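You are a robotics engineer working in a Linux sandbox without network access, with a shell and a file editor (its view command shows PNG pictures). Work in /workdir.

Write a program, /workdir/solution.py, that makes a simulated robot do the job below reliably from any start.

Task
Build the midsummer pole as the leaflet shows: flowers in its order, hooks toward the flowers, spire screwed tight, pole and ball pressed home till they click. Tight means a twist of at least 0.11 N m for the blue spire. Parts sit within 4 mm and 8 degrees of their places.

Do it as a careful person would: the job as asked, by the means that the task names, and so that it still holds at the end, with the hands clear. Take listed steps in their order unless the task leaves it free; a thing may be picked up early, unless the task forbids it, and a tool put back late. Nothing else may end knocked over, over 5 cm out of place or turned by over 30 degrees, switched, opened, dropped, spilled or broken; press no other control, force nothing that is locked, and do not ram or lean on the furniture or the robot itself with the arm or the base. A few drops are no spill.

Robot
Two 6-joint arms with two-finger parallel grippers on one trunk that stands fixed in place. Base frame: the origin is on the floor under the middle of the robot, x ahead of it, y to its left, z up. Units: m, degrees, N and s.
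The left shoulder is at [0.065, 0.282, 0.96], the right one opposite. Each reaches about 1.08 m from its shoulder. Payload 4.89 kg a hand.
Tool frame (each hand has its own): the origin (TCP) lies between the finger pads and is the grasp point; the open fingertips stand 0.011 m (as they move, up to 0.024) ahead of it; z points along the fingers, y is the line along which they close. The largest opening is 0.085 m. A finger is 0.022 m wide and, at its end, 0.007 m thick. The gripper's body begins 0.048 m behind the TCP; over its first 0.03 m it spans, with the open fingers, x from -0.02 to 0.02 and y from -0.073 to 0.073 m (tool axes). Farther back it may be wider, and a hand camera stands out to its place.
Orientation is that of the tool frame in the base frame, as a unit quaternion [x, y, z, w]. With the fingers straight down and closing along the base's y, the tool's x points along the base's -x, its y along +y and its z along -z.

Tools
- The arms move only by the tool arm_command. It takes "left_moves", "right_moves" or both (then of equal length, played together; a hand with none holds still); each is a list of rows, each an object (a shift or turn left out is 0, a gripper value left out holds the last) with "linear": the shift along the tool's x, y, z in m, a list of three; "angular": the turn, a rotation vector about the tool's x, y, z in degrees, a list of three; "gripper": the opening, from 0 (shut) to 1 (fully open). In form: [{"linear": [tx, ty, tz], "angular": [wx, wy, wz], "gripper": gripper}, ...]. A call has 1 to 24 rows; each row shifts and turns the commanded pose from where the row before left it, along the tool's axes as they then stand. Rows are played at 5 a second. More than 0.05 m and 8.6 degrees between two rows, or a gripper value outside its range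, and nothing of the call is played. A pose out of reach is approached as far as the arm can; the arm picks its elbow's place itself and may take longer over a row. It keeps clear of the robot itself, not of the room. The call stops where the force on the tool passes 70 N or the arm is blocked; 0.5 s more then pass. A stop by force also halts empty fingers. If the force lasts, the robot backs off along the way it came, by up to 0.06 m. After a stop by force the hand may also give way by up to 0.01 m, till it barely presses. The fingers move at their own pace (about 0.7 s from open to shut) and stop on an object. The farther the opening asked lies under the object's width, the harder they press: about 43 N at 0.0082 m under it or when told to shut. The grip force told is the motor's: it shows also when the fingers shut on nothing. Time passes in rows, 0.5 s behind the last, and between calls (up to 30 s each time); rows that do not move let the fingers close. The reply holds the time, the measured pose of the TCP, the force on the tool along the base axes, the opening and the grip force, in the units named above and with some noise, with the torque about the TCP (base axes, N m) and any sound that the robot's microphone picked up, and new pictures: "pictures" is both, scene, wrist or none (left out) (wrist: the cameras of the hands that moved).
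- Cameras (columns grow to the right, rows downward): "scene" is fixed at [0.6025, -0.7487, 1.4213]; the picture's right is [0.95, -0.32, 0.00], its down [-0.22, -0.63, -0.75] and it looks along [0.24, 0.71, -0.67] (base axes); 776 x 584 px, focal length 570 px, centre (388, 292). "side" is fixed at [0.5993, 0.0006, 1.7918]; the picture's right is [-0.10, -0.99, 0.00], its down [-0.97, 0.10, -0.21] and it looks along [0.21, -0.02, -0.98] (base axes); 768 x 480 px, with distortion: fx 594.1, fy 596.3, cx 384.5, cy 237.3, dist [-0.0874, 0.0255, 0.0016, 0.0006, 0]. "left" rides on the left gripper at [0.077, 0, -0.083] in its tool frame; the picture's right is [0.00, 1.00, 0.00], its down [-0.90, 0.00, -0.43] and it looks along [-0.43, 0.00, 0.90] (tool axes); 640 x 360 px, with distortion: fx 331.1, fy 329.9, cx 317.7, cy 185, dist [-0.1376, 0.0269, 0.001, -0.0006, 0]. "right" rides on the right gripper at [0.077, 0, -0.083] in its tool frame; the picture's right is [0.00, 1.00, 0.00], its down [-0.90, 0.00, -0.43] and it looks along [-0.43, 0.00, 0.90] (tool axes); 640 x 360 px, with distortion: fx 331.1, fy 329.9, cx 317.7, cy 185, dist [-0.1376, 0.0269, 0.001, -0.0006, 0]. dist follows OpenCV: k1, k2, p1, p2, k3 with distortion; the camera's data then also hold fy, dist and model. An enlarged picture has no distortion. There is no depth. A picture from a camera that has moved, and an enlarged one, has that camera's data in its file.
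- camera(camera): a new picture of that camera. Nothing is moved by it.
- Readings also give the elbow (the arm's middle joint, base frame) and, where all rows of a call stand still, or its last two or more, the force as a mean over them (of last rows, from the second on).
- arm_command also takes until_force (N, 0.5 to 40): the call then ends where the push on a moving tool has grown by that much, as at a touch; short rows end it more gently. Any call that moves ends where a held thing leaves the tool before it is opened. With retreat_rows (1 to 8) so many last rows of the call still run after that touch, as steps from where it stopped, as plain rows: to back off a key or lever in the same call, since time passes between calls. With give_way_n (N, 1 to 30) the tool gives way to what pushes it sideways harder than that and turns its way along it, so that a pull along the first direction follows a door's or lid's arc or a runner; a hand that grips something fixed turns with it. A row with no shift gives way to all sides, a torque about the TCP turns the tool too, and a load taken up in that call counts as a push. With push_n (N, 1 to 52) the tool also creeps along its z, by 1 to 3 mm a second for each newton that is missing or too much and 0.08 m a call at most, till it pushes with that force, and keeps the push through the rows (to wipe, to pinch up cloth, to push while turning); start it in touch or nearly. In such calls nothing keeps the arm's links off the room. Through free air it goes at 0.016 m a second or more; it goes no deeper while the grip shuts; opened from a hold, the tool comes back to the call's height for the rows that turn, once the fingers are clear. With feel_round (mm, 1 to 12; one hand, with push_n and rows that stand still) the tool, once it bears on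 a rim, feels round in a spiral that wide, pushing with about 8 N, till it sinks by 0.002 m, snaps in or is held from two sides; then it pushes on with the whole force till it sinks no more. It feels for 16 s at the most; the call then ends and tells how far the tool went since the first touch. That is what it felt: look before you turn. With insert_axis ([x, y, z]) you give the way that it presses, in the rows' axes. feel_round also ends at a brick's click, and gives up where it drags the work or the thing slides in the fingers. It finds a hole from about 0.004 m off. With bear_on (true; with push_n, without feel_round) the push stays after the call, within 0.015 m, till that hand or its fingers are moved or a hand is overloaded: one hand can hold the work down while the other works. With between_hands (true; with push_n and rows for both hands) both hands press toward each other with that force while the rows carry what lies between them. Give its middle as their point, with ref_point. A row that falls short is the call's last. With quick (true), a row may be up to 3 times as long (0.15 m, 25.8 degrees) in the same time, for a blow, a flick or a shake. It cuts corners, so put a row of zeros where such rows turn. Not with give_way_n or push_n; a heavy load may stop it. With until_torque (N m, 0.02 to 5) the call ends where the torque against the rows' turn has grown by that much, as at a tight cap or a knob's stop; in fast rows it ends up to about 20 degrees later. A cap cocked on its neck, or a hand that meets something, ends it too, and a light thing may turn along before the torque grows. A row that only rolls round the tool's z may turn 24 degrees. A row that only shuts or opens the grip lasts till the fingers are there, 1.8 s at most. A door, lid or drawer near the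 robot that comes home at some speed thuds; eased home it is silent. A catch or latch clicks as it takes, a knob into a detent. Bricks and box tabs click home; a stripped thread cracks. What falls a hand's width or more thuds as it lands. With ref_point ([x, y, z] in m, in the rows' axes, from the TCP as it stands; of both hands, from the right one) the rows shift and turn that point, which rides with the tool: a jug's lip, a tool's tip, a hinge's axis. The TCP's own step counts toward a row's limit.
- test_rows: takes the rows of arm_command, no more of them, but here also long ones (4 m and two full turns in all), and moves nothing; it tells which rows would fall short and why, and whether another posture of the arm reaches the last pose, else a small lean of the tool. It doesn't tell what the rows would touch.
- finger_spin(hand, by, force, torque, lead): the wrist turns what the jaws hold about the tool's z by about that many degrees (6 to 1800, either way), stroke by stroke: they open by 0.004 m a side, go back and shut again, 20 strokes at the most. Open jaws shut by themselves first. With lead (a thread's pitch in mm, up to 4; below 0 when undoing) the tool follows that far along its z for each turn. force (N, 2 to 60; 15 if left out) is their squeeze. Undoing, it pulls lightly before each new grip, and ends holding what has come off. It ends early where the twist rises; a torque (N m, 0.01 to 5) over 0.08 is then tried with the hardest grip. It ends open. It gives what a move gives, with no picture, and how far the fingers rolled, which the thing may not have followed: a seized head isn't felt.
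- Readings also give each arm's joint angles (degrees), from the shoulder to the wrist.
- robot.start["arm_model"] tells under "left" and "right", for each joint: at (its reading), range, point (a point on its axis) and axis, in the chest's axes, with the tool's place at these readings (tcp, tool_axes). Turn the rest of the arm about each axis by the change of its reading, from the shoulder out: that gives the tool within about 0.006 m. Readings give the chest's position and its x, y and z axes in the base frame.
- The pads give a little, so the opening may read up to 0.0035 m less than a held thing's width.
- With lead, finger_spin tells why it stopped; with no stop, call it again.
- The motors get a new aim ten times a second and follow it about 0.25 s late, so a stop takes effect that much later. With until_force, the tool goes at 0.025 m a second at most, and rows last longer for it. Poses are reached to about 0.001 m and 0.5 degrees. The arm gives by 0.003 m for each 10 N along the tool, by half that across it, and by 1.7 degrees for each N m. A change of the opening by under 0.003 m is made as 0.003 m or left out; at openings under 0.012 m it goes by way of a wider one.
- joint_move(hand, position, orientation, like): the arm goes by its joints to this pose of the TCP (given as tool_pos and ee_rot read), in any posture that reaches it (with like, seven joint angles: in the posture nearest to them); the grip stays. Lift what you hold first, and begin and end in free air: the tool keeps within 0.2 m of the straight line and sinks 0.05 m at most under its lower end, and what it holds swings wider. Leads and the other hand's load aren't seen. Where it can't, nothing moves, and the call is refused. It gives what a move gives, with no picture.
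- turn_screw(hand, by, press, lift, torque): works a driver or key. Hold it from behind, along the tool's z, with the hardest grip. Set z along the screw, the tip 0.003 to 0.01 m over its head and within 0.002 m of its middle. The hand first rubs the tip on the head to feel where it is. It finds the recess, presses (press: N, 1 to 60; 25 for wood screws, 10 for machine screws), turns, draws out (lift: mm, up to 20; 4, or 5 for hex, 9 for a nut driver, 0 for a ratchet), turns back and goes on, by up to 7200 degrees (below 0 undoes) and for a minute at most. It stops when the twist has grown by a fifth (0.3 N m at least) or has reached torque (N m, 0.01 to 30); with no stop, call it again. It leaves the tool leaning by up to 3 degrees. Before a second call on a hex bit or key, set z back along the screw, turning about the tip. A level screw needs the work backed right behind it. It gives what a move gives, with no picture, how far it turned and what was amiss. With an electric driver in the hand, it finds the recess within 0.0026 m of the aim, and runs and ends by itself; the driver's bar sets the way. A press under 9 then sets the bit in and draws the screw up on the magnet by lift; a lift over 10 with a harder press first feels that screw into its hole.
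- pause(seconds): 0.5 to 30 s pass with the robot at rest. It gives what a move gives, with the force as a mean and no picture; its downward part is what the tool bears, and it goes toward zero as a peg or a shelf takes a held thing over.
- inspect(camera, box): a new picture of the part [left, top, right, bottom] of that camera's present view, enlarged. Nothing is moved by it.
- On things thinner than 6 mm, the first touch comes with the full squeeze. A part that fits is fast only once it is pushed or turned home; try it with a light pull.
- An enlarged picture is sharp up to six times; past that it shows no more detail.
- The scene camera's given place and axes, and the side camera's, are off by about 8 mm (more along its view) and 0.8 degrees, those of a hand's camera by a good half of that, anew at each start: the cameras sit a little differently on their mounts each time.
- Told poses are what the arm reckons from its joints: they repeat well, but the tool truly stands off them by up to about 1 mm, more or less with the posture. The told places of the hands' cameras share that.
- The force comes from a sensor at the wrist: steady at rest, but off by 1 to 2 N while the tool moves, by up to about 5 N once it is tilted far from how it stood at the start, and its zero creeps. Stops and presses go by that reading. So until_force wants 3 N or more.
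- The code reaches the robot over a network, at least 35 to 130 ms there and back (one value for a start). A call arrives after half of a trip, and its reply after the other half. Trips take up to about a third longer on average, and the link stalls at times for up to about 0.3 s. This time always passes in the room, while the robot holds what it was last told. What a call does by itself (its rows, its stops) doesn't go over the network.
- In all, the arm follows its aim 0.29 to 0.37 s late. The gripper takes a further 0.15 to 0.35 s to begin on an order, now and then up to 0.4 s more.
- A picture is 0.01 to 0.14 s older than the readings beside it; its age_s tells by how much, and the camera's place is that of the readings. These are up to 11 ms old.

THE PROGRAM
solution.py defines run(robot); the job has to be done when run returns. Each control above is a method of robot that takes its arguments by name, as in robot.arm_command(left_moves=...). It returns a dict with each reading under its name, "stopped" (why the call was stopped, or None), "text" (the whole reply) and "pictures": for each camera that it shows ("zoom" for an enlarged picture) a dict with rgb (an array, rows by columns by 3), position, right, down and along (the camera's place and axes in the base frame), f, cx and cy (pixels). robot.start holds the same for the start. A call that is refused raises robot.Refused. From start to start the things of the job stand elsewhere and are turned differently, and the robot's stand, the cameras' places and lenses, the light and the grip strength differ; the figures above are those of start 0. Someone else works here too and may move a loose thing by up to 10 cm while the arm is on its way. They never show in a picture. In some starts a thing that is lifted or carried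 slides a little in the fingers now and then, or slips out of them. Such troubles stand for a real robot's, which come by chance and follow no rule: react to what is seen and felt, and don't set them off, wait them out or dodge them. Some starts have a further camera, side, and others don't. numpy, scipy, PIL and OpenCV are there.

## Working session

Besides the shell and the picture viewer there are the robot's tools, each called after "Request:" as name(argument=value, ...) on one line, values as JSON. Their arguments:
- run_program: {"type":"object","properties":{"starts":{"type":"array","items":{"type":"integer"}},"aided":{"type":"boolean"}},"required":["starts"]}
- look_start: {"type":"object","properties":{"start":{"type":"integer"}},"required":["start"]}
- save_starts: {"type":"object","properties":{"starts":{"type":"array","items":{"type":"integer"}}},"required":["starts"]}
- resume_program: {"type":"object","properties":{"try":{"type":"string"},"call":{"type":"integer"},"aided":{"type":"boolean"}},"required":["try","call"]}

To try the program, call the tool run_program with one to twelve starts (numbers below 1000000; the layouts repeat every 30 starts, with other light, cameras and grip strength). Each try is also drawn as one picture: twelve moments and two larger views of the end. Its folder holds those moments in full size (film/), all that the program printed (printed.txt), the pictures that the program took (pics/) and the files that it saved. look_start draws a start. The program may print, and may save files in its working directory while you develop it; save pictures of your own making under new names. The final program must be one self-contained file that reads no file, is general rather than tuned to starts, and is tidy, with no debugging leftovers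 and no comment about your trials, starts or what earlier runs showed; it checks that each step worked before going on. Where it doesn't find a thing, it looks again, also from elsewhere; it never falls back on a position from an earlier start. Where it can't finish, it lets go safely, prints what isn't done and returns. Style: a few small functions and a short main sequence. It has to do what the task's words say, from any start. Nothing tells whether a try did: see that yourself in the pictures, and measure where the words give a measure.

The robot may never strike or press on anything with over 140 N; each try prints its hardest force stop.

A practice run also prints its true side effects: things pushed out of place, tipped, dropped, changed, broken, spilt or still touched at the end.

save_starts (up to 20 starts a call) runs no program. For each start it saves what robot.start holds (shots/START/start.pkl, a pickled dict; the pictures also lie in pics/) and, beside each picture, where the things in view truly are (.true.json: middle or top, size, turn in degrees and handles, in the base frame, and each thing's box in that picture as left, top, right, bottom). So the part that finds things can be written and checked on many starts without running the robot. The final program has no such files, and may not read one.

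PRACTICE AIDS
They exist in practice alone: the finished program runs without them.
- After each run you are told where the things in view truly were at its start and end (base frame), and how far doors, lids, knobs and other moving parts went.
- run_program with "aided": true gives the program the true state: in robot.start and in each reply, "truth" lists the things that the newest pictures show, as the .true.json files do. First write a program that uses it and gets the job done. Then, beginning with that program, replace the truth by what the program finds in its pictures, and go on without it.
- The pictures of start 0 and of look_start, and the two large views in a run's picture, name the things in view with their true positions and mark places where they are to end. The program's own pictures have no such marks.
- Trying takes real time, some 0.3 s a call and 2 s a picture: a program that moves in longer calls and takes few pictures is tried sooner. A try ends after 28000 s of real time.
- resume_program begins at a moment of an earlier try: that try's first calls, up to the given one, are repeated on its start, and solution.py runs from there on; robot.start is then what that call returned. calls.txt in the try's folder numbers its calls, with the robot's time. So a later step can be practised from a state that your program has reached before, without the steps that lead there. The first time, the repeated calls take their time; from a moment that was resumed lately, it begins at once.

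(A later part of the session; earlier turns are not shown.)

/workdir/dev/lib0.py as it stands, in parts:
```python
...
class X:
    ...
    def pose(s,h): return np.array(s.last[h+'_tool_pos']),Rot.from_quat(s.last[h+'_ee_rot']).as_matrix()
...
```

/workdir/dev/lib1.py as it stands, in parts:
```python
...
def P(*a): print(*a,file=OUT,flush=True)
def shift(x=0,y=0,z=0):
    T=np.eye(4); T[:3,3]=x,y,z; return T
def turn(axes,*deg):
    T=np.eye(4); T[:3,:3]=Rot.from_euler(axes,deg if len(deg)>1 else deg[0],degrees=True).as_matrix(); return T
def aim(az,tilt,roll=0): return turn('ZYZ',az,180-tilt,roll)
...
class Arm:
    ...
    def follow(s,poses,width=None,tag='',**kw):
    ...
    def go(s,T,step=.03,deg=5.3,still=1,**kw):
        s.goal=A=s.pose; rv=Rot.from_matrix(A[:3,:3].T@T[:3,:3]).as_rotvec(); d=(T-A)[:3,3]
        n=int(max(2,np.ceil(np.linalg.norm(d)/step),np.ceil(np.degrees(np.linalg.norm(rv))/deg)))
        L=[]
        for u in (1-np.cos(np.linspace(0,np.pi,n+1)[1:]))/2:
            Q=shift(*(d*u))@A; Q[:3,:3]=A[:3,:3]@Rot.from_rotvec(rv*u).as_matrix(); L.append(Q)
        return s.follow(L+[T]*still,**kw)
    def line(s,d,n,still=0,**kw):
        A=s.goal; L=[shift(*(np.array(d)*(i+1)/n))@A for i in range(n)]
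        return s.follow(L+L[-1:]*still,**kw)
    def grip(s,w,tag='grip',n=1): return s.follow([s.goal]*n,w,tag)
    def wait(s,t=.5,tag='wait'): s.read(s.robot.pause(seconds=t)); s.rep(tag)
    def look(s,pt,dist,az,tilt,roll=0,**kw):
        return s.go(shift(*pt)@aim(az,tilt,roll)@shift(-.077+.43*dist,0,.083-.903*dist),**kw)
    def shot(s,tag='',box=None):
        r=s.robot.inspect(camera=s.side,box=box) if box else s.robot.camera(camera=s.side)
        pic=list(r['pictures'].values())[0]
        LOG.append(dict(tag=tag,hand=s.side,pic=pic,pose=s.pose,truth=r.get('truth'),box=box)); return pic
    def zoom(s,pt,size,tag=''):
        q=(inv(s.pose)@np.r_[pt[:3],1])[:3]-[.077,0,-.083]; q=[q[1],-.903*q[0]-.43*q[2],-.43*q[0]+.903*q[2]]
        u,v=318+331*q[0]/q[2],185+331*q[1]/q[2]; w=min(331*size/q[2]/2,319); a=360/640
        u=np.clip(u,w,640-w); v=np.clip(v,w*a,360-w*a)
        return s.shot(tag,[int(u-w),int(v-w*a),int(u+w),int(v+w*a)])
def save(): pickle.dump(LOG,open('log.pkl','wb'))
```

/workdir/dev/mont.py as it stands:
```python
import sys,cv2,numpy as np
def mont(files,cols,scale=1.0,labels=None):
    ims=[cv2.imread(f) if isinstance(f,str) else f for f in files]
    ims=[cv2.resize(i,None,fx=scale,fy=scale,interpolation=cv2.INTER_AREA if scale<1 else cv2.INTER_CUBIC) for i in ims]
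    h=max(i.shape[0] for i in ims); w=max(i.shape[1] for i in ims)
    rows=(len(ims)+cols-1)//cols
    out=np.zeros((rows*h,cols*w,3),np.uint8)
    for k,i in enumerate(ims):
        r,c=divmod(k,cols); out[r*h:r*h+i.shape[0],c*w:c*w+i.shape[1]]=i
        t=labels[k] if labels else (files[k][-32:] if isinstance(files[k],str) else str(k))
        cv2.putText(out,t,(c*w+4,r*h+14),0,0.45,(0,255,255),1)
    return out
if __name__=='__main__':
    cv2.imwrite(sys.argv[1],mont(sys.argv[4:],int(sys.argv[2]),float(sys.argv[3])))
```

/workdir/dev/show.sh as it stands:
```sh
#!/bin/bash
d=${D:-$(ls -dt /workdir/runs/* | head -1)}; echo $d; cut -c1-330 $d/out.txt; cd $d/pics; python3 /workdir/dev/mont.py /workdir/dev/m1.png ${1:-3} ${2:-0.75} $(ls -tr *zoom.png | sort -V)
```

```bash
cd /workdir; dev/show.sh 4 0.6
```

```text
/workdir/runs/015_start0
back t=323.6 p=[ 917.2  -52.2 1008.6] e=[ 0.2  0.3 -0.4] 0.3 F=[-0.3 -0.8  0.4] T=[0.08 0.02 0.  ] o=0.0375 g=0.1 el=40.8 j7=-52.0
grip t=325.1 p=[ 916.9  -52.  1008.8] e=[-0.1  0.5 -0.2] 0.2 F=[-2.2  0.4  0.7] T=[0.04 0.02 0.  ] o=0.0267 g=43.2 el=40.8 j7=-52.0
turn0 -15 t=326.9 p=[ 916.1  -51.7 1008.7] e=[-0.49  0.88 -0.26] 0.2 F=[-1.5  0.1  0.3] T=[0.15 0.1  0.03] o=0.0267 g=42.7 el=48.5 j7=-35.3
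turn0 -30 t=328.6 p=[ 916.2  -52.2 1009.1] e=[0.02 0.35 0.18] 0.3 F=[ 1.6 -0.2  0.8] T=[0.1  0.03 0.05] o=0.0267 g=42.4 el=52.4 j7=-19.7
turn0 -45 t=330.3 p=[ 916.   -52.  1009.1] e=[0.21 0.41 0.23] 0.2 F=[0.9 0.5 0.7] T=[0.23 0.07 0.1 ] o=0.0267 g=43.1 el=53.0 j7=-4.8
turn0 -60 t=332.0 p=[ 915.5  -51.5 1009.2] e=[0.05 0.68 0.37] 0.3 F=[1.5 0.4 1. ] T=[0.18 0.14 0.14] o=0.0267 g=43.0 el=50.8 j7=9.9
turn0 -75 t=333.7 p=[ 915.   -51.2 1009.4] e=[-0.18  0.67  0.61] 0.4 F=[ 2.2 -0.7  1.3] T=[0.28 0.15 0.13] o=0.0267 g=42.7 el=45.8 j7=25.1
turn0 -90 t=335.4 p=[ 914.6  -50.6 1009.4] e=[-0.4   0.9   0.65] 0.5 F=[ 2.6 -0.2  1.3] T=[ 0.41 -0.06  0.18] o=0.0267 g=42.8 el=37.1 j7=40.7
grip t=336.7 p=[ 914.6  -50.5 1009.5] e=[-0.4   1.    0.75] 0.5 F=[ 0.4 -1.4  0.6] T=[0.21 0.13 0.07] o=0.0372 g=0.0 el=36.5 j7=40.7
back t=338.8 p=[ 916.8  -53.  1008.9] e=[-0.2 -0.5 -0.1] 0.6 F=[-0.4  0.   0.4] T=[ 0.01  0.01 -0.04] o=0.0372 g=0.1 el=41.0 j7=-52.0
grip t=340.3 p=[ 917.4  -53.5 1009.4] e=[ 0.4 -1.   0.4] 0.5 F=[ 2. -1.  2.] T=[-0.06  0.07 -0.04] o=0.0267 g=43.0 el=40.9 j7=-52.0
turn1 -15 t=342.1 p=[ 916.4  -53.9 1008.9] e=[-0.19 -1.32 -0.06] 0.7 F=[-1.3 -4.   0. ] T=[0.15 0.21 0.15] o=0.0267 g=42.4 el=48.4 j7=-35.7
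turn1 -30 t=343.8 p=[ 915.1  -53.1 1009.1] e=[-1.08 -0.55  0.18] 0.8 F=[-1.9 -1.5  0.5] T=[0.27 0.22 0.36] o=0.0267 g=42.8 el=52.5 j7=-20.1
turn1 -45 t=345.4 p=[ 915.9  -53.  1009. ] e=[ 0.11 -0.59  0.13] 0.8 F=[ 1.4 -2.1  0.8] T=[ 0.26 -0.09  0.5 ] o=0.0267 g=42.5 el=53.2 j7=-5.5
turn1 -60 t=347.1 p=[ 914.8  -52.4 1009. ] e=[-0.65 -0.22  0.17] 0.6 F=[-0.7 -1.8  1.3] T=[0.3  0.3  0.38] o=0.0273 g=42.9 el=51.3 j7=9.7
turn1 -75 t=349.0 p=[ 915.   -52.4 1009. ] e=[-0.18 -0.53  0.21] 0.4 F=[ 0.9 -2.3  0.8] T=[0.29 0.07 0.27] o=0.0276 g=43.1 el=45.6 j7=24.8
turn1 -90 t=350.7 p=[ 914.8  -51.9 1009.1] e=[-0.2  -0.4   0.35] 0.2 F=[ 1.2 -3.9  1.1] T=[0.   0.25 0.29] o=0.0273 g=42.6 el=36.2 j7=40.9
grip t=352.1 p=[ 914.9  -51.8 1009.7] e=[-0.1  -0.3   0.95] 0.6 F=[ 0.  -1.2  1.1] T=[0.19 0.12 0.07] o=0.0363 g=0.2 el=36.6 j7=41.0
back t=354.3 p=[ 916.9  -52.5 1008.7] e=[-0.1  0.  -0.3] 0.3 F=[-0.5 -0.5  0.2] T=[ 0.09  0.01 -0.02] o=0.0369 g=0.1 el=40.5 j7=-52.2
grip t=355.6 p=[ 916.5  -52.1 1009. ] e=[-0.5  0.4  0. ] 0.3 F=[-2.   0.5  0.9] T=[ 0.07  0.04 -0.01] o=0.0276 g=42.7 el=40.6 j7=-52.2
turn2 -15 t=357.5 p=[ 916.4  -52.7 1008.3] e=[-0.19 -0.12 -0.66] 0.5 F=[ 0.  -2.   0.2] T=[0.02 0.16 0.27] o=0.0267 g=43.2 el=47.9 j7=-35.8
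turn2 -30 t=359.4 p=[ 915.8  -52.1 1008.5] e=[-0.38  0.45 -0.42] 0.5 F=[-1.1 -1.6  0.6] T=[0.14 0.14 0.14] o=0.0267 g=42.9 el=51.8 j7=-19.9
turn2 -45 t=362.0 p=[ 915.4  -52.2 1008.5] e=[-0.39  0.21 -0.37] 0.6 F=[-1.5 -0.6  0.5] T=[0.25 0.36 0.18] o=0.0267 g=42.7 el=52.5 j7=-4.9
turn2 -60 t=363.7 p=[ 915.1  -51.4 1008.8] e=[-0.35  0.78 -0.03] 0.6 F=[-1.3 -0.9 -1.5] T=[0.44 0.21 0.25] o=0.0267 g=42.9 el=50.4 j7=9.6
turn2 -75 t=365.4 p=[ 915.   -51.9 1009.2] e=[-0.18 -0.03  0.41] 0.1 F=[-1.  -2.3  0.5] T=[0.35 0.11 0.18] o=0.0267 g=42.6 el=45.4 j7=24.9
turn2 -90 t=367.1 p=[ 914.9  -51.1 1009. ] e=[-0.1   0.4   0.25] 0.3 F=[-1.1 -1.1 -0.5] T=[0.39 0.04 0.21] o=0.0267 g=42.7 el=36.2 j7=40.8
grip t=369.4 p=[ 914.3  -51.2 1009. ] e=[-0.7   0.3   0.25] 0.5 F=[ 0.3 -1.3  1. ] T=[0.2  0.15 0.08] o=0.0372 g=0.0 el=35.8 j7=40.8
back t=371.5 p=[ 917.5  -52.2 1009.3] e=[0.5 0.3 0.3] 0.4 F=[ 0.  -0.7  0. ] T=[ 0.11  0.02 -0.01] o=0.0372 g=0.0 el=41.3 j7=-52.1
```

View /workdir/dev/m1.png

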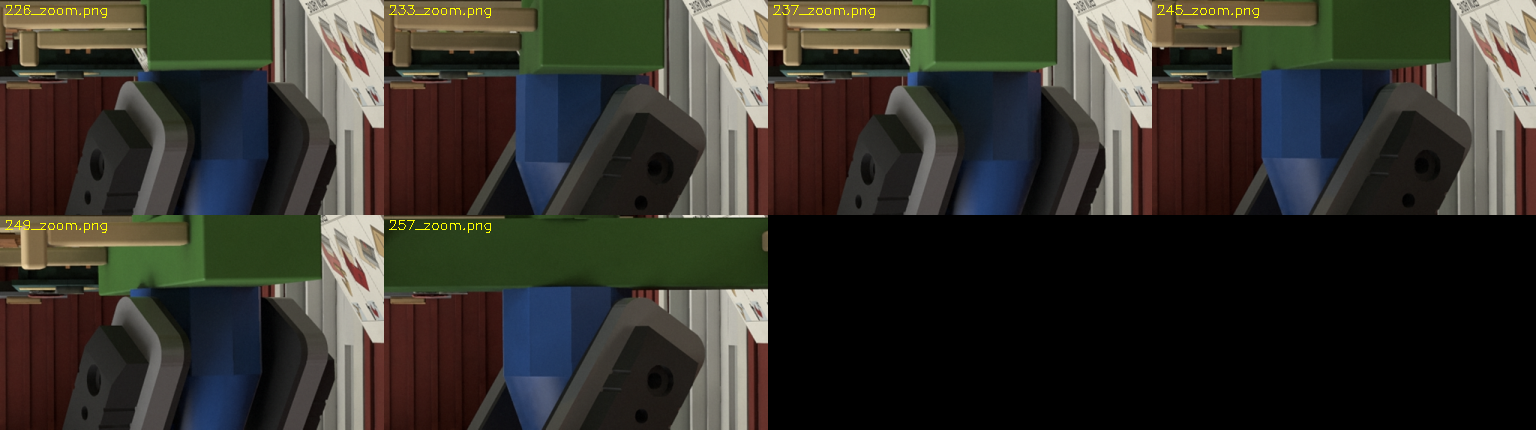

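```bash
cd /workdir; grep -n -E " (338\.[0-9]|340\.[0-9]) s" runs/015_start0/calls.txt
cat dev/lib1.py - > solution.py <<'E'
def run(robot):
    R,L=Arm(robot,'right'),Arm(robot,'left')
    ax=np.array([.9165,-.0510,.984]); F=shift(.9167,-.0508,.764)@turn('z',3); FL=shift(.0002,.0018)@F
    T0=shift(.9170,-.0525,1.009)@aim(65,33)
    def at(a,dz=0): return shift(*ax)@shift(z=dz)@turn('z',a)@shift(*-ax)@T0
    H=FL@shift(-.025,.122,.0078)@aim(-80,45)@shift(z=-.024)
    L.go(shift(z=.06)@H,width=0,tag='over'); L.go(shift(z=.008)@H); L.follow([L.goal]*8,push_n=15,bear_on=True,tag='hold')
    R.grip(.01); R.wait()
    R.follow([at(a,a/360*.001) for a in np.linspace(0,-90,19)[1:]],until_torque=.22,tag='tight'); R.wait(); t=R.torque[2]; R.shot('own')
    R.grip(.037); R.wait(); P('twist',t-R.torque[2]); L.wait()
    R.go(R.pose@shift(z=-.06))
    L.go(shift(z=.1)@H,tag='up'); L.go(shift(.8,.25,1.05)@aim(-70,55)); L.look(ax+[0,0,.04],.33,-85,64)
    # ball
    G=aim(25,35)@shift(z=-.0154); B=shift(.7569,.0398,.755)
    R.go(shift(.76,-.05,1.06)@aim(25,35)); R.go(shift(z=.06)@B@G,width=.045); R.zoom(B[:3,3],.1); R.go(B@G); R.grip(.01); R.zoom(B[:3,3],.1)
    R.go(shift(z=.29)@B@G); R.go(shift(*ax[:2],1.047)@G,tag='hover'); L.zoom(ax+[0,0,.045],.09); R.zoom(ax+[0,0,.045],.1)
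    R.line([0,0,-.02],10,until_force=4,tag='down'); L.zoom(ax+[0,0,.045],.09)
    R.follow([R.goal]*3,push_n=8,feel_round=3,insert_axis=(-R.pose[2,:3]).tolist(),tag='feel'); L.zoom(ax+[0,0,.045],.09)
    for f in (6,12,18,25):
        r=R.line([0,0,-.014],14,until_force=f,tag=f'press{f}'); L.zoom(ax+[0,0,.045],.09)
        if 'heard' in r['text']: break
        R.line([0,0,f*.0002],2,still=2,tag='ease')
    R.grip(.04); R.go(R.pose@shift(z=-.06)); L.zoom(ax+[0,0,.045],.09)
    R.look([.89,-.05,.93],.33,80,64)
    save()
E
```

```text
192:192 338.8 s arm_command
193:193 340.3 s arm_command
194:194 340.3 s inspect
```

Request:
resume_program(try="015_start0", call=192)

```text
start 0: the program ran to its end; ended at 405 s after 41 calls; force stops 0; side effects: none; picture: runs/016_start0/film.png
truly, at the start (base frame, m): pole foot middle [0.899, -0.052, 0.752], turned -86.0 degrees; long crossbar middle [0.721, -0.335, 0.747], turned -91.0 degrees; large wreath middle [0.704, 0.333, 0.771], turned -87.0 degrees; large wreath middle [0.708, 0.261, 0.771], turned -87.0 degrees; short crossbar middle [0.827, -0.269, 0.747], turned -92.0 degrees; small wreath middle [0.711, 0.189, 0.766], turned -87.0 degrees; small wreath middle [0.715, 0.117, 0.766], turned -87.0 degrees; pole sleeve middle [0.826, -0.376, 0.763], turned -108.0 degrees; white flower middle [0.82, 0.182, 0.775], turned -100.0 degrees; blue flower middle [0.892, 0.257, 0.775], turned -100.0 degrees; yellow flower middle [0.849, 0.353, 0.775], turned -100.0 degrees; pink flower middle [0.882, 0.2, 0.775], turned -100.0 degrees; red flower middle [0.83, 0.239, 0.775], turned -100.0 degrees; purple flower middle [0.84, 0.296, 0.775], turned -100.0 degrees; orange flower middle [0.902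, 0.315, 0.775], turned -100.0 degrees; little birch middle [0.927, -0.262, 0.796], turned -86.0 degrees
truly, at the end (base frame, m): pole foot middle [0.899, -0.053, 0.752], turned -89.0 degrees; long crossbar middle [0.904, -0.053, 0.915], turned -89.0 degrees; large wreath middle [0.704, 0.333, 0.771], turned -87.0 degrees; large wreath middle [0.708, 0.261, 0.771], turned -87.0 degrees; short crossbar middle [0.904, -0.052, 0.975], turned -90.0 degrees; small wreath middle [0.711, 0.189, 0.766], turned -87.0 degrees; small wreath middle [0.715, 0.117, 0.766], turned -87.0 degrees; pole sleeve middle [0.918, -0.053, 0.945], turned -90.0 degrees; white flower middle [0.82, 0.182, 0.775], turned -100.0 degrees; blue flower middle [0.892, 0.257, 0.775], turned -100.0 degrees; yellow flower middle [0.849, 0.353, 0.775], turned -100.0 degrees; pink flower middle [0.882, 0.2, 0.775], turned -99.0 degrees; red flower middle [0.83, 0.239, 0.775], turned -100.0 degrees; purple flower middle [0.84, 0.296, 0.775], turned -100.0 degrees; orange flower middle [0.902, 0.315, 0.775], turned -100.0 degrees; little birch middle [0.94, -0.157, 0.796], turned -89.0 degrees
```

```bash
cd /workdir; dev/show.sh 4 0.6
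```

```text
/workdir/runs/016_start0
over t=341.1 p=[881.3  87.8 849.3] e=[-0.43 -0.26  0.53] 0.3 F=[-1.4 -1.2 -1. ] T=[ 0.01 -0.19  0.23] o=0.0 g=35.0 el=63.9 j7=-69.0
hold t=344.7 p=[886.7  75.4 787.9] e=[  4.97 -12.66  -8.87] 0.3 F=[-3.3  6.5 13.9] T=[ 0.05 -0.14  0.21] o=0.0 g=33.2 el=62.0 j7=-67.7
grip t=346.2 p=[ 917.6  -54.9 1010.6] e=[ 0.7 -1.9  1.6] 0.4 F=[ 1.9 -3.9  1.2] T=[ 0.05 -0.05 -0.06] o=0.0267 g=42.9 el=41.1 j7=-52.0
wait t=347.2 p=[ 917.6  -54.9 1010.6] e=[ 0.7 -1.9  1.6] 0.3 F=[ 1.7 -3.6  1.5] T=[ 0.04 -0.01 -0.06] o=0.0267 g=42.6 el=41.0 j7=-52.0
tight t=348.9 p=[ 916.8  -54.7 1010.4] e=[ 1.8  -3.2   1.65] 76.9 F=[ 1.7 -1.7  0.4] T=[ 0.04  0.05 -0.24] o=0.0267 g=42.4 el=47.7 j7=-37.7 stopped in row 4 (right hand): the torque grew by the amount asked
wait t=349.9 p=[ 916.9  -54.7 1010.4] e=[0.1 0.  0. ] 0.4 F=[ 1.9 -1.5  0.4] T=[ 0.1  -0.07 -0.14] o=0.0267 g=43.5 el=47.6 j7=-38.1
grip t=351.2 p=[ 916.8  -54.3 1010.6] e=[0.  0.4 0.2] 0.4 F=[ 0.1 -0.8  0.6] T=[0.07 0.07 0.01] o=0.0372 g=0.1 el=47.5 j7=-38.1
wait t=352.2 p=[ 916.8  -54.3 1010.5] e=[0.  0.4 0.1] 0.4 F=[ 0.  -0.6  0.8] T=[0.04 0.07 0.  ] o=0.0372 g=0.0 el=47.5 j7=-38.1
twist -0.14
wait t=353.3 p=[886.6  74.8 787.9] e=[-0.1 -0.6  0. ] 0.1 F=[-3.   6.9 15.2] T=[-0.06 -0.15  0.2 ] o=0.0 g=33.9 el=62.0 j7=-67.6
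up t=357.4 p=[881.7  84.  880.6] e=[-0.03 -4.06 -8.17] 0.1 F=[-1.  -0.6 -2.1] T=[-0.17 -0.19  0.16] o=0.0 g=35.1 el=63.0 j7=-68.5
grip t=370.7 p=[747.9  35.8 767.6] e=[-0.99 -0.27 -0.01] 0.3 F=[ 0.2 -1.7  1.3] T=[0.18 0.18 0.13] o=0.0257 g=42.6 el=86.5 j7=-0.6
hover t=376.0 p=[ 908.7  -54.3 1059.4] e=[ 0.21  0.43 -0.21] 0.5 F=[-0.1 -1.5  0.8] T=[0.14 0.11 0.08] o=0.0257 g=43.2 el=53.0 j7=-10.0
down t=377.6 p=[ 908.7  -54.1 1056.5] e=[ 0.21  0.63 16.89] 0.5 F=[ 0.3 -1.6  1.6] T=[0.18 0.13 0.11] o=0.0257 g=42.6 el=53.4 j7=-10.0 stopped in row 5 (right hand): the force on the tool changed by as much as was asked
feel t=387.1 p=[ 909.5  -56.2 1046.5] e=[  0.8  -2.1 -10. ] 1.0 F=[ 0.7 -2.   3. ] T=[0.17 0.17 0.12] o=0.0257 g=42.6 el=55.1 j7=-10.6 the right tool went since the first touch: [0.0013, -0.0022, -0.0097] stopped in row 3 (right hand): it sank and bears again, or is held from two sides
press6 t=388.9 p=[ 909.3  -56.4 1046.5] e=[-0.2 -0.2 14. ] 0.3 F=[ 0.8 -1.8  3.4] T=[0.16 0.18 0.11] o=0.0257 g=42.4 el=55.5 j7=-10.6 stopped in row 6 (right hand): the force on the tool changed by as much as was asked
ease t=390.4 p=[ 909.8  -56.5 1047.4] e=[ 0.5 -0.1 -0.3] 0.4 F=[ 0.3 -1.9  1.5] T=[0.16 0.16 0.12] o=0.0257 g=42.5 el=55.0 j7=-10.5
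press12 t=393.3 p=[ 909.5  -56.7 1046.4] e=[ 0.2 -0.3 12.7] 0.4 F=[ 0.3 -2.   3. ] T=[0.2  0.11 0.12] o=0.0257 g=42.7 el=55.9 j7=-10.5 stopped in row 12 (right hand): the force on the tool changed by as much as was asked
ease t=394.8 p=[ 909.7  -56.2 1048.2] e=[ 0.2  0.5 -0.6] 0.8 F=[ 0.7 -1.4  0.8] T=[0.13 0.14 0.08] o=0.0257 g=43.3 el=54.9 j7=-10.6
press18 t=398.3 p=[ 909.5  -56.7 1045. ] e=[ 0.   0.  10.2] 0.4 F=[ 1.2 -1.3 17.5] T=[ 0.13 -0.04  0.08] o=0.0257 g=42.9 el=56.2 j7=-10.7 heard: snap
grip t=400.3 p=[ 909.6  -56.7 1045.1] e=[ 0.1  0.  10.3] 0.4 F=[-0.5 -1.2  0.9] T=[0.13 0.06 0.05] o=0.0403 g=0.1 el=56.2 j7=-10.7
```

View /workdir/dev/m1.png

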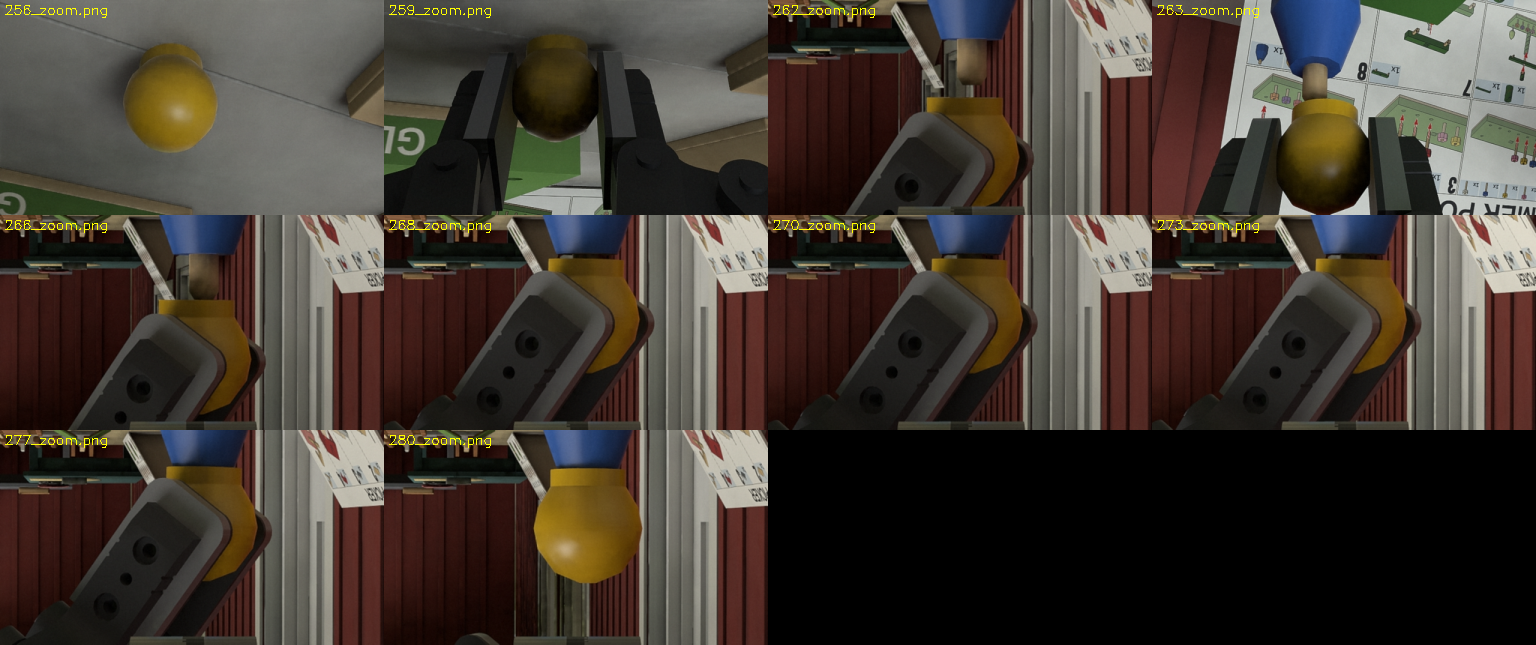

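```bash
cd /workdir; tail -1 runs/016_start0/calls.txt
cat dev/lib1.py - > solution.py <<'E'
def run(robot):
    R,L=Arm(robot,'right'),Arm(robot,'left')
    F=shift(.919,-.052,.764)@turn('z',1)
    for (x,y,z,d),(hy,hz) in [((.708,.261,.771,.05),(-.092,.144)),((.711,.189,.766,.041),(-.042,.204))]:
        W=shift(x,y,z)@turn('z',3); G=aim(0,35)@shift(z=-.0145)
        L.go(shift(-.03,0,.12)@W@G,width=d+.009); L.go(shift(z=.05)@W@G); L.zoom(W[:3,3],.14); L.go(W@G,tag='at'); L.grip(d-.01); L.zoom(W[:3,3],.12)
        L.go(shift(z=.06)@W@G)
        lean=turn('y',-7)
        H=F@shift(-.025,hy,hz+.008)
        L.go(H@shift(-.08)@lean@G,tag='front'); L.go(H@shift(-.028)@lean@G,tag='hover'); L.zoom(H[:3,3],.12); R.zoom(H[:3,3],.16)
        L.line(F[:3,0]*.026,7,until_force=4,still=1,tag='in'); R.zoom(H[:3,3],.16)
        L.line([0,0,-.025],10,until_force=3,tag='down'); R.zoom(H[:3,3],.16)
        L.grip(d+.008); L.go(L.pose@shift(z=-.05)); R.zoom(H[:3,3],.16)
    save()
    L.go(shift(.72,.15,.95)@aim(-60,45),width=0)
    H=F@shift(-.025,.122,.0078)@aim(-80,45)@shift(z=-.024)
    L.go(shift(z=.04)@H,tag='over'); L.go(shift(z=.008)@H); L.line([0,0,-.015],6,until_force=5,tag='touch'); L.line([0,0,-.003],2,still=3,tag='press')
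    ax=np.array([.9187,-.0535,.982]); T0=shift(*ax)@shift(z=.0125)@aim(65,48)@shift(z=-.0164)
    def at(a): return shift(*ax)@turn('z',a)@shift(*-ax)@T0
    R.go(T0@shift(z=-.12),width=.04); R.go(T0@shift(z=-.03)); R.go(T0); R.wait(); R.grip(.01); R.wait()
    for a in range(-6,-91,-6):
        r=R.follow([at(a)]*4,tag=f'a{a}')
        if 'crack' in r['text'] or R.torque[2]>1.2: break
    R.grip(.04); R.wait(); L.wait()
E
```

```text
233 405.0 s arm_command
```

Request:
resume_program(try="016_start0", call=233)

```text
start 0: the program ran to its end; ended at 494 s after 65 calls; force stops 0; side effects: mp pink is still touched; picture: runs/017_start0/film.png
truly, at the start (base frame, m): pole foot middle [0.899, -0.052, 0.752], turned -86.0 degrees; long crossbar middle [0.721, -0.335, 0.747], turned -91.0 degrees; large wreath middle [0.704, 0.333, 0.771], turned -87.0 degrees; large wreath middle [0.708, 0.261, 0.771], turned -87.0 degrees; short crossbar middle [0.827, -0.269, 0.747], turned -92.0 degrees; small wreath middle [0.711, 0.189, 0.766], turned -87.0 degrees; small wreath middle [0.715, 0.117, 0.766], turned -87.0 degrees; pole sleeve middle [0.826, -0.376, 0.763], turned -108.0 degrees; white flower middle [0.82, 0.182, 0.775], turned -100.0 degrees; blue flower middle [0.892, 0.257, 0.775], turned -100.0 degrees; yellow flower middle [0.849, 0.353, 0.775], turned -100.0 degrees; pink flower middle [0.882, 0.2, 0.775], turned -100.0 degrees; red flower middle [0.83, 0.239, 0.775], turned -100.0 degrees; purple flower middle [0.84, 0.296, 0.775], turned -100.0 degrees; orange flower middle [0.902, 0.315, 0.775], turned -100.0 degrees; little birch middle [0.927, -0.262, 0.796], turned -86.0 degrees
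truly, at the end (base frame, m): pole foot middle [0.901, -0.053, 0.752], turned -90.0 degrees; long crossbar middle [0.905, -0.054, 0.915], turned -91.0 degrees; large wreath middle [0.704, 0.333, 0.771], turned -87.0 degrees; large wreath middle [0.89, -0.145, 0.898], turned -92.0 degrees; short crossbar middle [0.906, -0.051, 0.975], turned -99.0 degrees; small wreath middle [0.888, -0.091, 0.963], turned -99.0 degrees; small wreath middle [0.715, 0.117, 0.766], turned -87.0 degrees; pole sleeve middle [0.92, -0.054, 0.945], turned -99.0 degrees; white flower middle [0.82, 0.181, 0.775], turned -100.0 degrees; blue flower middle [0.892, 0.257, 0.775], turned -100.0 degrees; yellow flower middle [0.85, 0.353, 0.775], turned -100.0 degrees; pink flower middle [0.882, 0.2, 0.775], turned -98.0 degrees; red flower middle [0.83, 0.239, 0.775], turned -100.0 degrees; purple flower middle [0.84, 0.296, 0.775], turned -100.0 degrees; orange flower middle [0.902, 0.314, 0.775], turned -100.0 degrees; little birch middle [0.94, -0.158, 0.796], turned -90.0 degrees
```

```bash
cd /workdir; dev/show.sh 4 0.6
```

```text
/workdir/runs/017_start0
at t=412.3 p=[699.8 260.8 782.7] e=[ 0.11  0.24 -0.18] 0.2 F=[ 1.2 -0.2 -0.9] T=[-0.01  0.02  0.05] o=0.0595 g=0.1 el=116.5 j7=5.5
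grip t=413.8 p=[699.8 260.8 782.7] e=[ 0.11  0.24 -0.18] 0.3 F=[ 1.1 -0.2 -0.9] T=[-0.01  0.    0.06] o=0.0505 g=37.6 el=116.5 j7=5.5
front t=419.3 p=[ 805.7 -145.8  927.2] e=[-0.22  0.19  0.42] 0.4 F=[ 1.  -0.5 -0.8] T=[0.01 0.   0.09] o=0.0505 g=37.6 el=53.8 j7=28.3
hover t=420.6 p=[ 857.9 -145.1  927.3] e=[-0.01 -0.02  0.52] 0.2 F=[ 0.7 -0.7 -1. ] T=[ 0.02 -0.08  0.11] o=0.0505 g=38.0 el=40.7 j7=26.4
in t=422.9 p=[ 883.8 -144.7  927.4] e=[-0.11 -0.07  0.62] 0.3 F=[ 0.4 -0.3 -1.2] T=[-0.03 -0.12  0.06] o=0.0505 g=38.0 el=31.5 j7=25.4
down t=425.5 p=[ 884.4 -144.8  908.7] e=[ 0.49 -0.17  6.92] 0.3 F=[ 1.3 -0.3 -0.2] T=[-0.03 -0.06  0.07] o=0.0505 g=37.8 el=32.2 j7=25.4 stopped in row 10 (left hand): the force on the tool changed by as much as was asked
grip t=426.9 p=[ 884.4 -144.8  908.7] e=[0. 0. 0.] 0.0 F=[ 1.  -0.4 -1.1] T=[-0.01 -0.06  0.08] o=0.0583 g=0.0 el=32.2 j7=25.4
at t=434.6 p=[702.8 188.5 777.8] e=[ 0.11 -0.06 -0.08] 0.1 F=[ 0.5 -0.2 -0.2] T=[-0.02 -0.01  0.06] o=0.0505 g=0.1 el=111.5 j7=11.8
grip t=436.1 p=[702.8 188.5 777.7] e=[ 0.11 -0.06 -0.18] 0.1 F=[ 0.4 -0.2 -0.2] T=[-0.02 -0.02  0.06] o=0.0412 g=36.8 el=111.5 j7=11.8
front t=440.9 p=[804.6 -95.8 985.9] e=[-0.45  0.2  -0.88] 0.3 F=[ 0.3 -0.5 -1. ] T=[ 0.01 -0.1   0.08] o=0.0412 g=36.3 el=61.0 j7=25.4
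hover t=442.2 p=[856.9 -94.6 986.6] e=[-0.14  0.49 -0.18] 0.1 F=[ 0.7 -0.4 -0.8] T=[-0.01 -0.04  0.07] o=0.0412 g=36.3 el=49.1 j7=23.8
in t=444.6 p=[883.9 -94.1 986.7] e=[ 0.86  0.53 -0.08] 0.1 F=[ 1.4 -0.6 -0.9] T=[0.01 0.   0.1 ] o=0.0412 g=36.5 el=41.5 j7=23.0
down t=446.8 p=[883.7 -94.  973.2] e=[ 0.66  0.63 11.42] 0.1 F=[ 0.9 -0.5  0.5] T=[0.  0.  0.1] o=0.0412 g=36.4 el=42.4 j7=23.0 stopped in row 8 (left hand): the force on the tool changed by as much as was asked
grip t=448.1 p=[883.7 -94.1 973.2] e=[ 0.  -0.1  0. ] 0.5 F=[ 0.5 -0.6  0. ] T=[0.02 0.   0.1 ] o=0.0487 g=0.0 el=42.1 j7=23.5
over t=455.3 p=[887.9  84.8 828.2] e=[-0.74 -1.4  -0.57] 0.2 F=[-1.1 -1.1 -1.2] T=[-0.04 -0.15  0.21] o=0.0 g=34.5 el=60.8 j7=-71.7
touch t=457.9 p=[889.2  89.  799.8] e=[ 0.56  2.8  18.03] 3.0 F=[-1.3 -0.3  0.2] T=[ 0.03 -0.17  0.2 ] o=0.0 g=34.5 el=60.6 j7=-71.5 stopped in row 4 (left hand): the force on the tool changed by as much as was asked
press t=459.6 p=[889.2  89.3 799.3] e=[0.  0.3 2.5] 0.2 F=[-1.2  0.   3. ] T=[ 0.41 -0.04  0.2 ] o=0.0 g=34.2 el=60.6 j7=-71.5
wait t=465.7 p=[ 913.6  -64.3 1005.4] e=[ 0.05  0.25 -0.07] 0.4 F=[-0.6 -0.8  0.5] T=[ 0.07  0.   -0.06] o=0.0403 g=0.0 el=56.7 j7=-50.1
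grip t=467.2 p=[ 913.4  -64.3 1005.6] e=[-0.15  0.25  0.13] 0.4 F=[-0.7 -1.   0.8] T=[ 0.09  0.03 -0.05] o=0.0276 g=42.7 el=56.7 j7=-50.1
wait t=468.3 p=[ 913.4  -64.3 1005.6] e=[-0.15  0.25  0.13] 0.4 F=[-0.3 -0.8  0.7] T=[ 0.15 -0.01 -0.05] o=0.0276 g=42.3 el=56.8 j7=-50.1
a-6 t=469.8 p=[ 911.9  -64.3 1005.8] e=[-0.52 -0.35  0.33] 0.4 F=[-0.9 -1.3  0.7] T=[0.06 0.1  0.08] o=0.0276 g=42.4 el=60.1 j7=-42.7
a-12 t=471.3 p=[ 911.   -63.4 1005.7] e=[-0.37 -0.17  0.23] 0.2 F=[-1.3 -2.4  0.7] T=[0.08 0.04 0.1 ] o=0.0276 g=42.3 el=63.1 j7=-35.5
a-18 t=472.8 p=[ 909.8  -62.7 1005.4] e=[-0.59 -0.29 -0.07] 0.4 F=[-1.1 -1.6  0.8] T=[0.05 0.1  0.19] o=0.0276 g=42.6 el=65.3 j7=-29.4
a-24 t=474.3 p=[ 908.7  -61.4 1005.4] e=[-0.8   0.1  -0.07] 0.3 F=[-1.7 -1.2  0.8] T=[0.08 0.02 0.11] o=0.0276 g=42.8 el=67.0 j7=-23.3
a-30 t=475.8 p=[ 907.9  -60.1 1005.5] e=[-0.82  0.39  0.03] 0.3 F=[-0.8 -2.4  0.9] T=[0.16 0.13 0.25] o=0.0276 g=42.8 el=68.2 j7=-17.6
a-36 t=477.3 p=[ 907.6  -59.  1005.4] e=[-0.44  0.41 -0.07] 0.4 F=[-0.4 -2.   0.9] T=[0.15 0.12 0.25] o=0.0276 g=42.9 el=68.7 j7=-12.4
a-42 t=478.8 p=[ 907.1  -58.1 1005.5] e=[-0.38  0.16  0.03] 0.6 F=[-0.5 -1.7  0.8] T=[0.18 0.1  0.42] o=0.0276 g=43.4 el=68.8 j7=-7.4
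a-48 t=480.3 p=[ 906.7  -56.9 1005.5] e=[-0.34  0.16  0.03] 0.5 F=[ 1.5 -2.9  1.6] T=[-0.03  0.31  0.43] o=0.0276 g=42.8 el=68.2 j7=-2.2
a-54 t=481.8 p=[ 906.5  -55.7 1005.9] e=[-0.24  0.13  0.43] 0.4 F=[ 0.4 -2.1  1.7] T=[0.3  0.33 0.33] o=0.0276 g=43.1 el=67.3 j7=3.1
a-60 t=483.2 p=[ 906.2  -54.3 1005.7] e=[-0.36  0.26  0.23] 0.2 F=[ 0.5 -2.   1.4] T=[0.24 0.18 0.36] o=0.0276 g=42.5 el=65.7 j7=8.4
a-66 t=484.8 p=[ 906.1  -52.6 1005.7] e=[-0.41  0.69  0.23] 0.3 F=[ 0.3 -1.9  1.7] T=[0.33 0.34 0.38] o=0.0276 g=42.8 el=63.8 j7=13.4
a-72 t=486.3 p=[ 906.   -51.3 1005.7] e=[-0.6   0.71  0.23] 0.5 F=[ 1.8 -0.9  1.7] T=[0.23 0.18 0.37] o=0.0276 g=43.0 el=61.4 j7=18.9
a-78 t=487.8 p=[ 906.7  -50.1 1005.7] e=[-0.12  0.66  0.23] 0.4 F=[ 1.8 -1.9  1.4] T=[0.22 0.23 0.35] o=0.0276 g=43.3 el=58.1 j7=24.4
a-84 t=489.3 p=[ 906.5  -48.8 1005.8] e=[-0.68  0.73  0.33] 0.3 F=[ 1.6 -0.6  1.8] T=[0.27 0.22 0.39] o=0.0276 g=42.8 el=54.5 j7=30.6
a-90 t=490.8 p=[ 907.1  -47.5 1006.1] e=[-0.55  0.85  0.63] 0.4 F=[ 1.8 -0.5  0.9] T=[0.26 0.1  0.39] o=0.0276 g=43.2 el=50.2 j7=37.0
grip t=492.1 p=[ 906.3  -48.2 1005.8] e=[-1.35  0.15  0.33] 0.2 F=[-0.1 -2.1  1.1] T=[0.25 0.15 0.19] o=0.04 g=0.0 el=50.0 j7=37.6
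wait t=493.1 p=[ 906.4  -48.3 1005.9] e=[-1.25  0.05  0.43] 0.2 F=[-0.3 -2.2  1.3] T=[0.28 0.15 0.21] o=0.04 g=0.1 el=50.0 j7=37.5
wait t=494.1 p=[889.3  88.9 798.8] e=[ 0.1 -0.1  2. ] 0.3 F=[-1.4 -0.2  3.1] T=[ 0.46 -0.06  0.22] o=0.0 g=34.6 el=60.5 j7=-71.4
```

View /workdir/dev/m1.png

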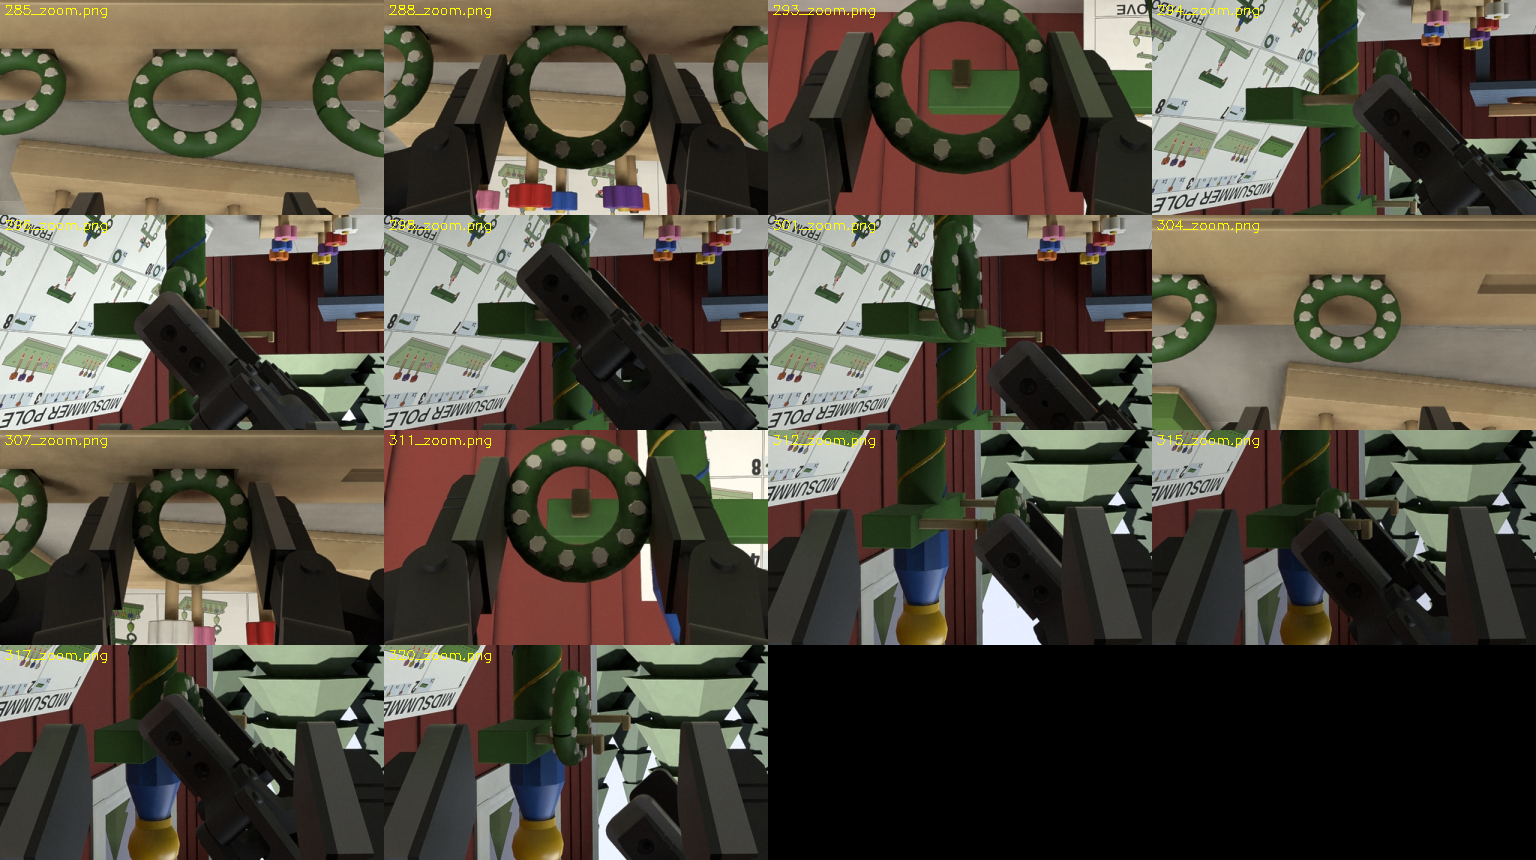

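```bash
cd /workdir
cat dev/lib1.py - > solution.py <<'E'
def run(robot):
    R,L=Arm(robot,'right'),Arm(robot,'left')
    ax=np.array([.9165,-.0515,.984]); F=shift(.9167,-.0508,.764)@turn('z',3); FL=shift(.0002,.0018)@F
    T0=shift(.9170,-.0530,1.0095)@aim(65,33)
    def at(a,dz=0): return shift(*ax)@shift(z=dz)@turn('z',a)@shift(*-ax)@T0
    H=FL@shift(-.025,.120,.0055)@aim(-75,30)@shift(z=-.024)
    L.go(shift(0,.05,.15)@H,width=0); L.go(shift(z=.008)@H); L.line([0,0,-.015],6,until_force=4,tag='touch')
    L.follow([L.goal]*6,push_n=20,bear_on=True,insert_axis=(-L.pose[2,:3]).tolist(),tag='hold')
    for k in range(2):
        R.wait(); R.grip(.01); R.wait(); R.shot('own',[100,0,540,248])
        for a in range(-6,-91,-6):
            r=R.follow([at(a)]*4,tag=f'a{a}')
            if 'crack' in r['text'] or R.torque[2]>1.0: R.shot('own',[100,0,540,248]); R.grip(.037); R.wait(); return
        R.grip(.037); R.wait(); R.go(T0,deg=15,quick=True)
    R.shot('own',[100,0,540,248]); L.wait()
E
```

```text
(no output)
```

Request:
resume_program(try="015_start0", call=192)

```text
start 0: the program ran to its end; ended at 413 s after 50 calls; force stops 0; side effects: mp foot is still touched; mp bar short is still touched; picture: runs/018_start0/film.png
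truly, at the start (base frame, m): pole foot middle [0.899, -0.052, 0.752], turned -86.0 degrees; long crossbar middle [0.721, -0.335, 0.747], turned -91.0 degrees; large wreath middle [0.704, 0.333, 0.771], turned -87.0 degrees; large wreath middle [0.708, 0.261, 0.771], turned -87.0 degrees; short crossbar middle [0.827, -0.269, 0.747], turned -92.0 degrees; small wreath middle [0.711, 0.189, 0.766], turned -87.0 degrees; small wreath middle [0.715, 0.117, 0.766], turned -87.0 degrees; pole sleeve middle [0.826, -0.376, 0.763], turned -108.0 degrees; white flower middle [0.82, 0.182, 0.775], turned -100.0 degrees; blue flower middle [0.892, 0.257, 0.775], turned -100.0 degrees; yellow flower middle [0.849, 0.353, 0.775], turned -100.0 degrees; pink flower middle [0.882, 0.2, 0.775], turned -100.0 degrees; red flower middle [0.83, 0.239, 0.775], turned -100.0 degrees; purple flower middle [0.84, 0.296, 0.775], turned -100.0 degrees; orange flower middle [0.902, 0.315, 0.775], turned -100.0 degrees; little birch middle [0.927, -0.262, 0.796], turned -86.0 degrees
truly, at the end (base frame, m): pole foot middle [0.879, -0.061, 0.752], turned -98.0 degrees; long crossbar middle [0.883, -0.062, 0.915], turned -98.0 degrees; large wreath middle [0.704, 0.333, 0.771], turned -87.0 degrees; large wreath middle [0.708, 0.261, 0.771], turned -87.0 degrees; short crossbar middle [0.884, -0.061, 0.975], turned -98.0 degrees; small wreath middle [0.711, 0.189, 0.766], turned -87.0 degrees; small wreath middle [0.715, 0.117, 0.766], turned -87.0 degrees; pole sleeve middle [0.898, -0.064, 0.945], turned -99.0 degrees; white flower middle [0.82, 0.182, 0.775], turned -100.0 degrees; blue flower middle [0.892, 0.257, 0.775], turned -100.0 degrees; yellow flower middle [0.849, 0.353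, 0.775], turned -100.0 degrees; pink flower middle [0.882, 0.2, 0.775], turned -100.0 degrees; red flower middle [0.83, 0.239, 0.775], turned -100.0 degrees; purple flower middle [0.84, 0.296, 0.775], turned -100.0 degrees; orange flower middle [0.902, 0.315, 0.775], turned -100.0 degrees; little birch middle [0.905, -0.17, 0.796], turned -98.0 degrees
```

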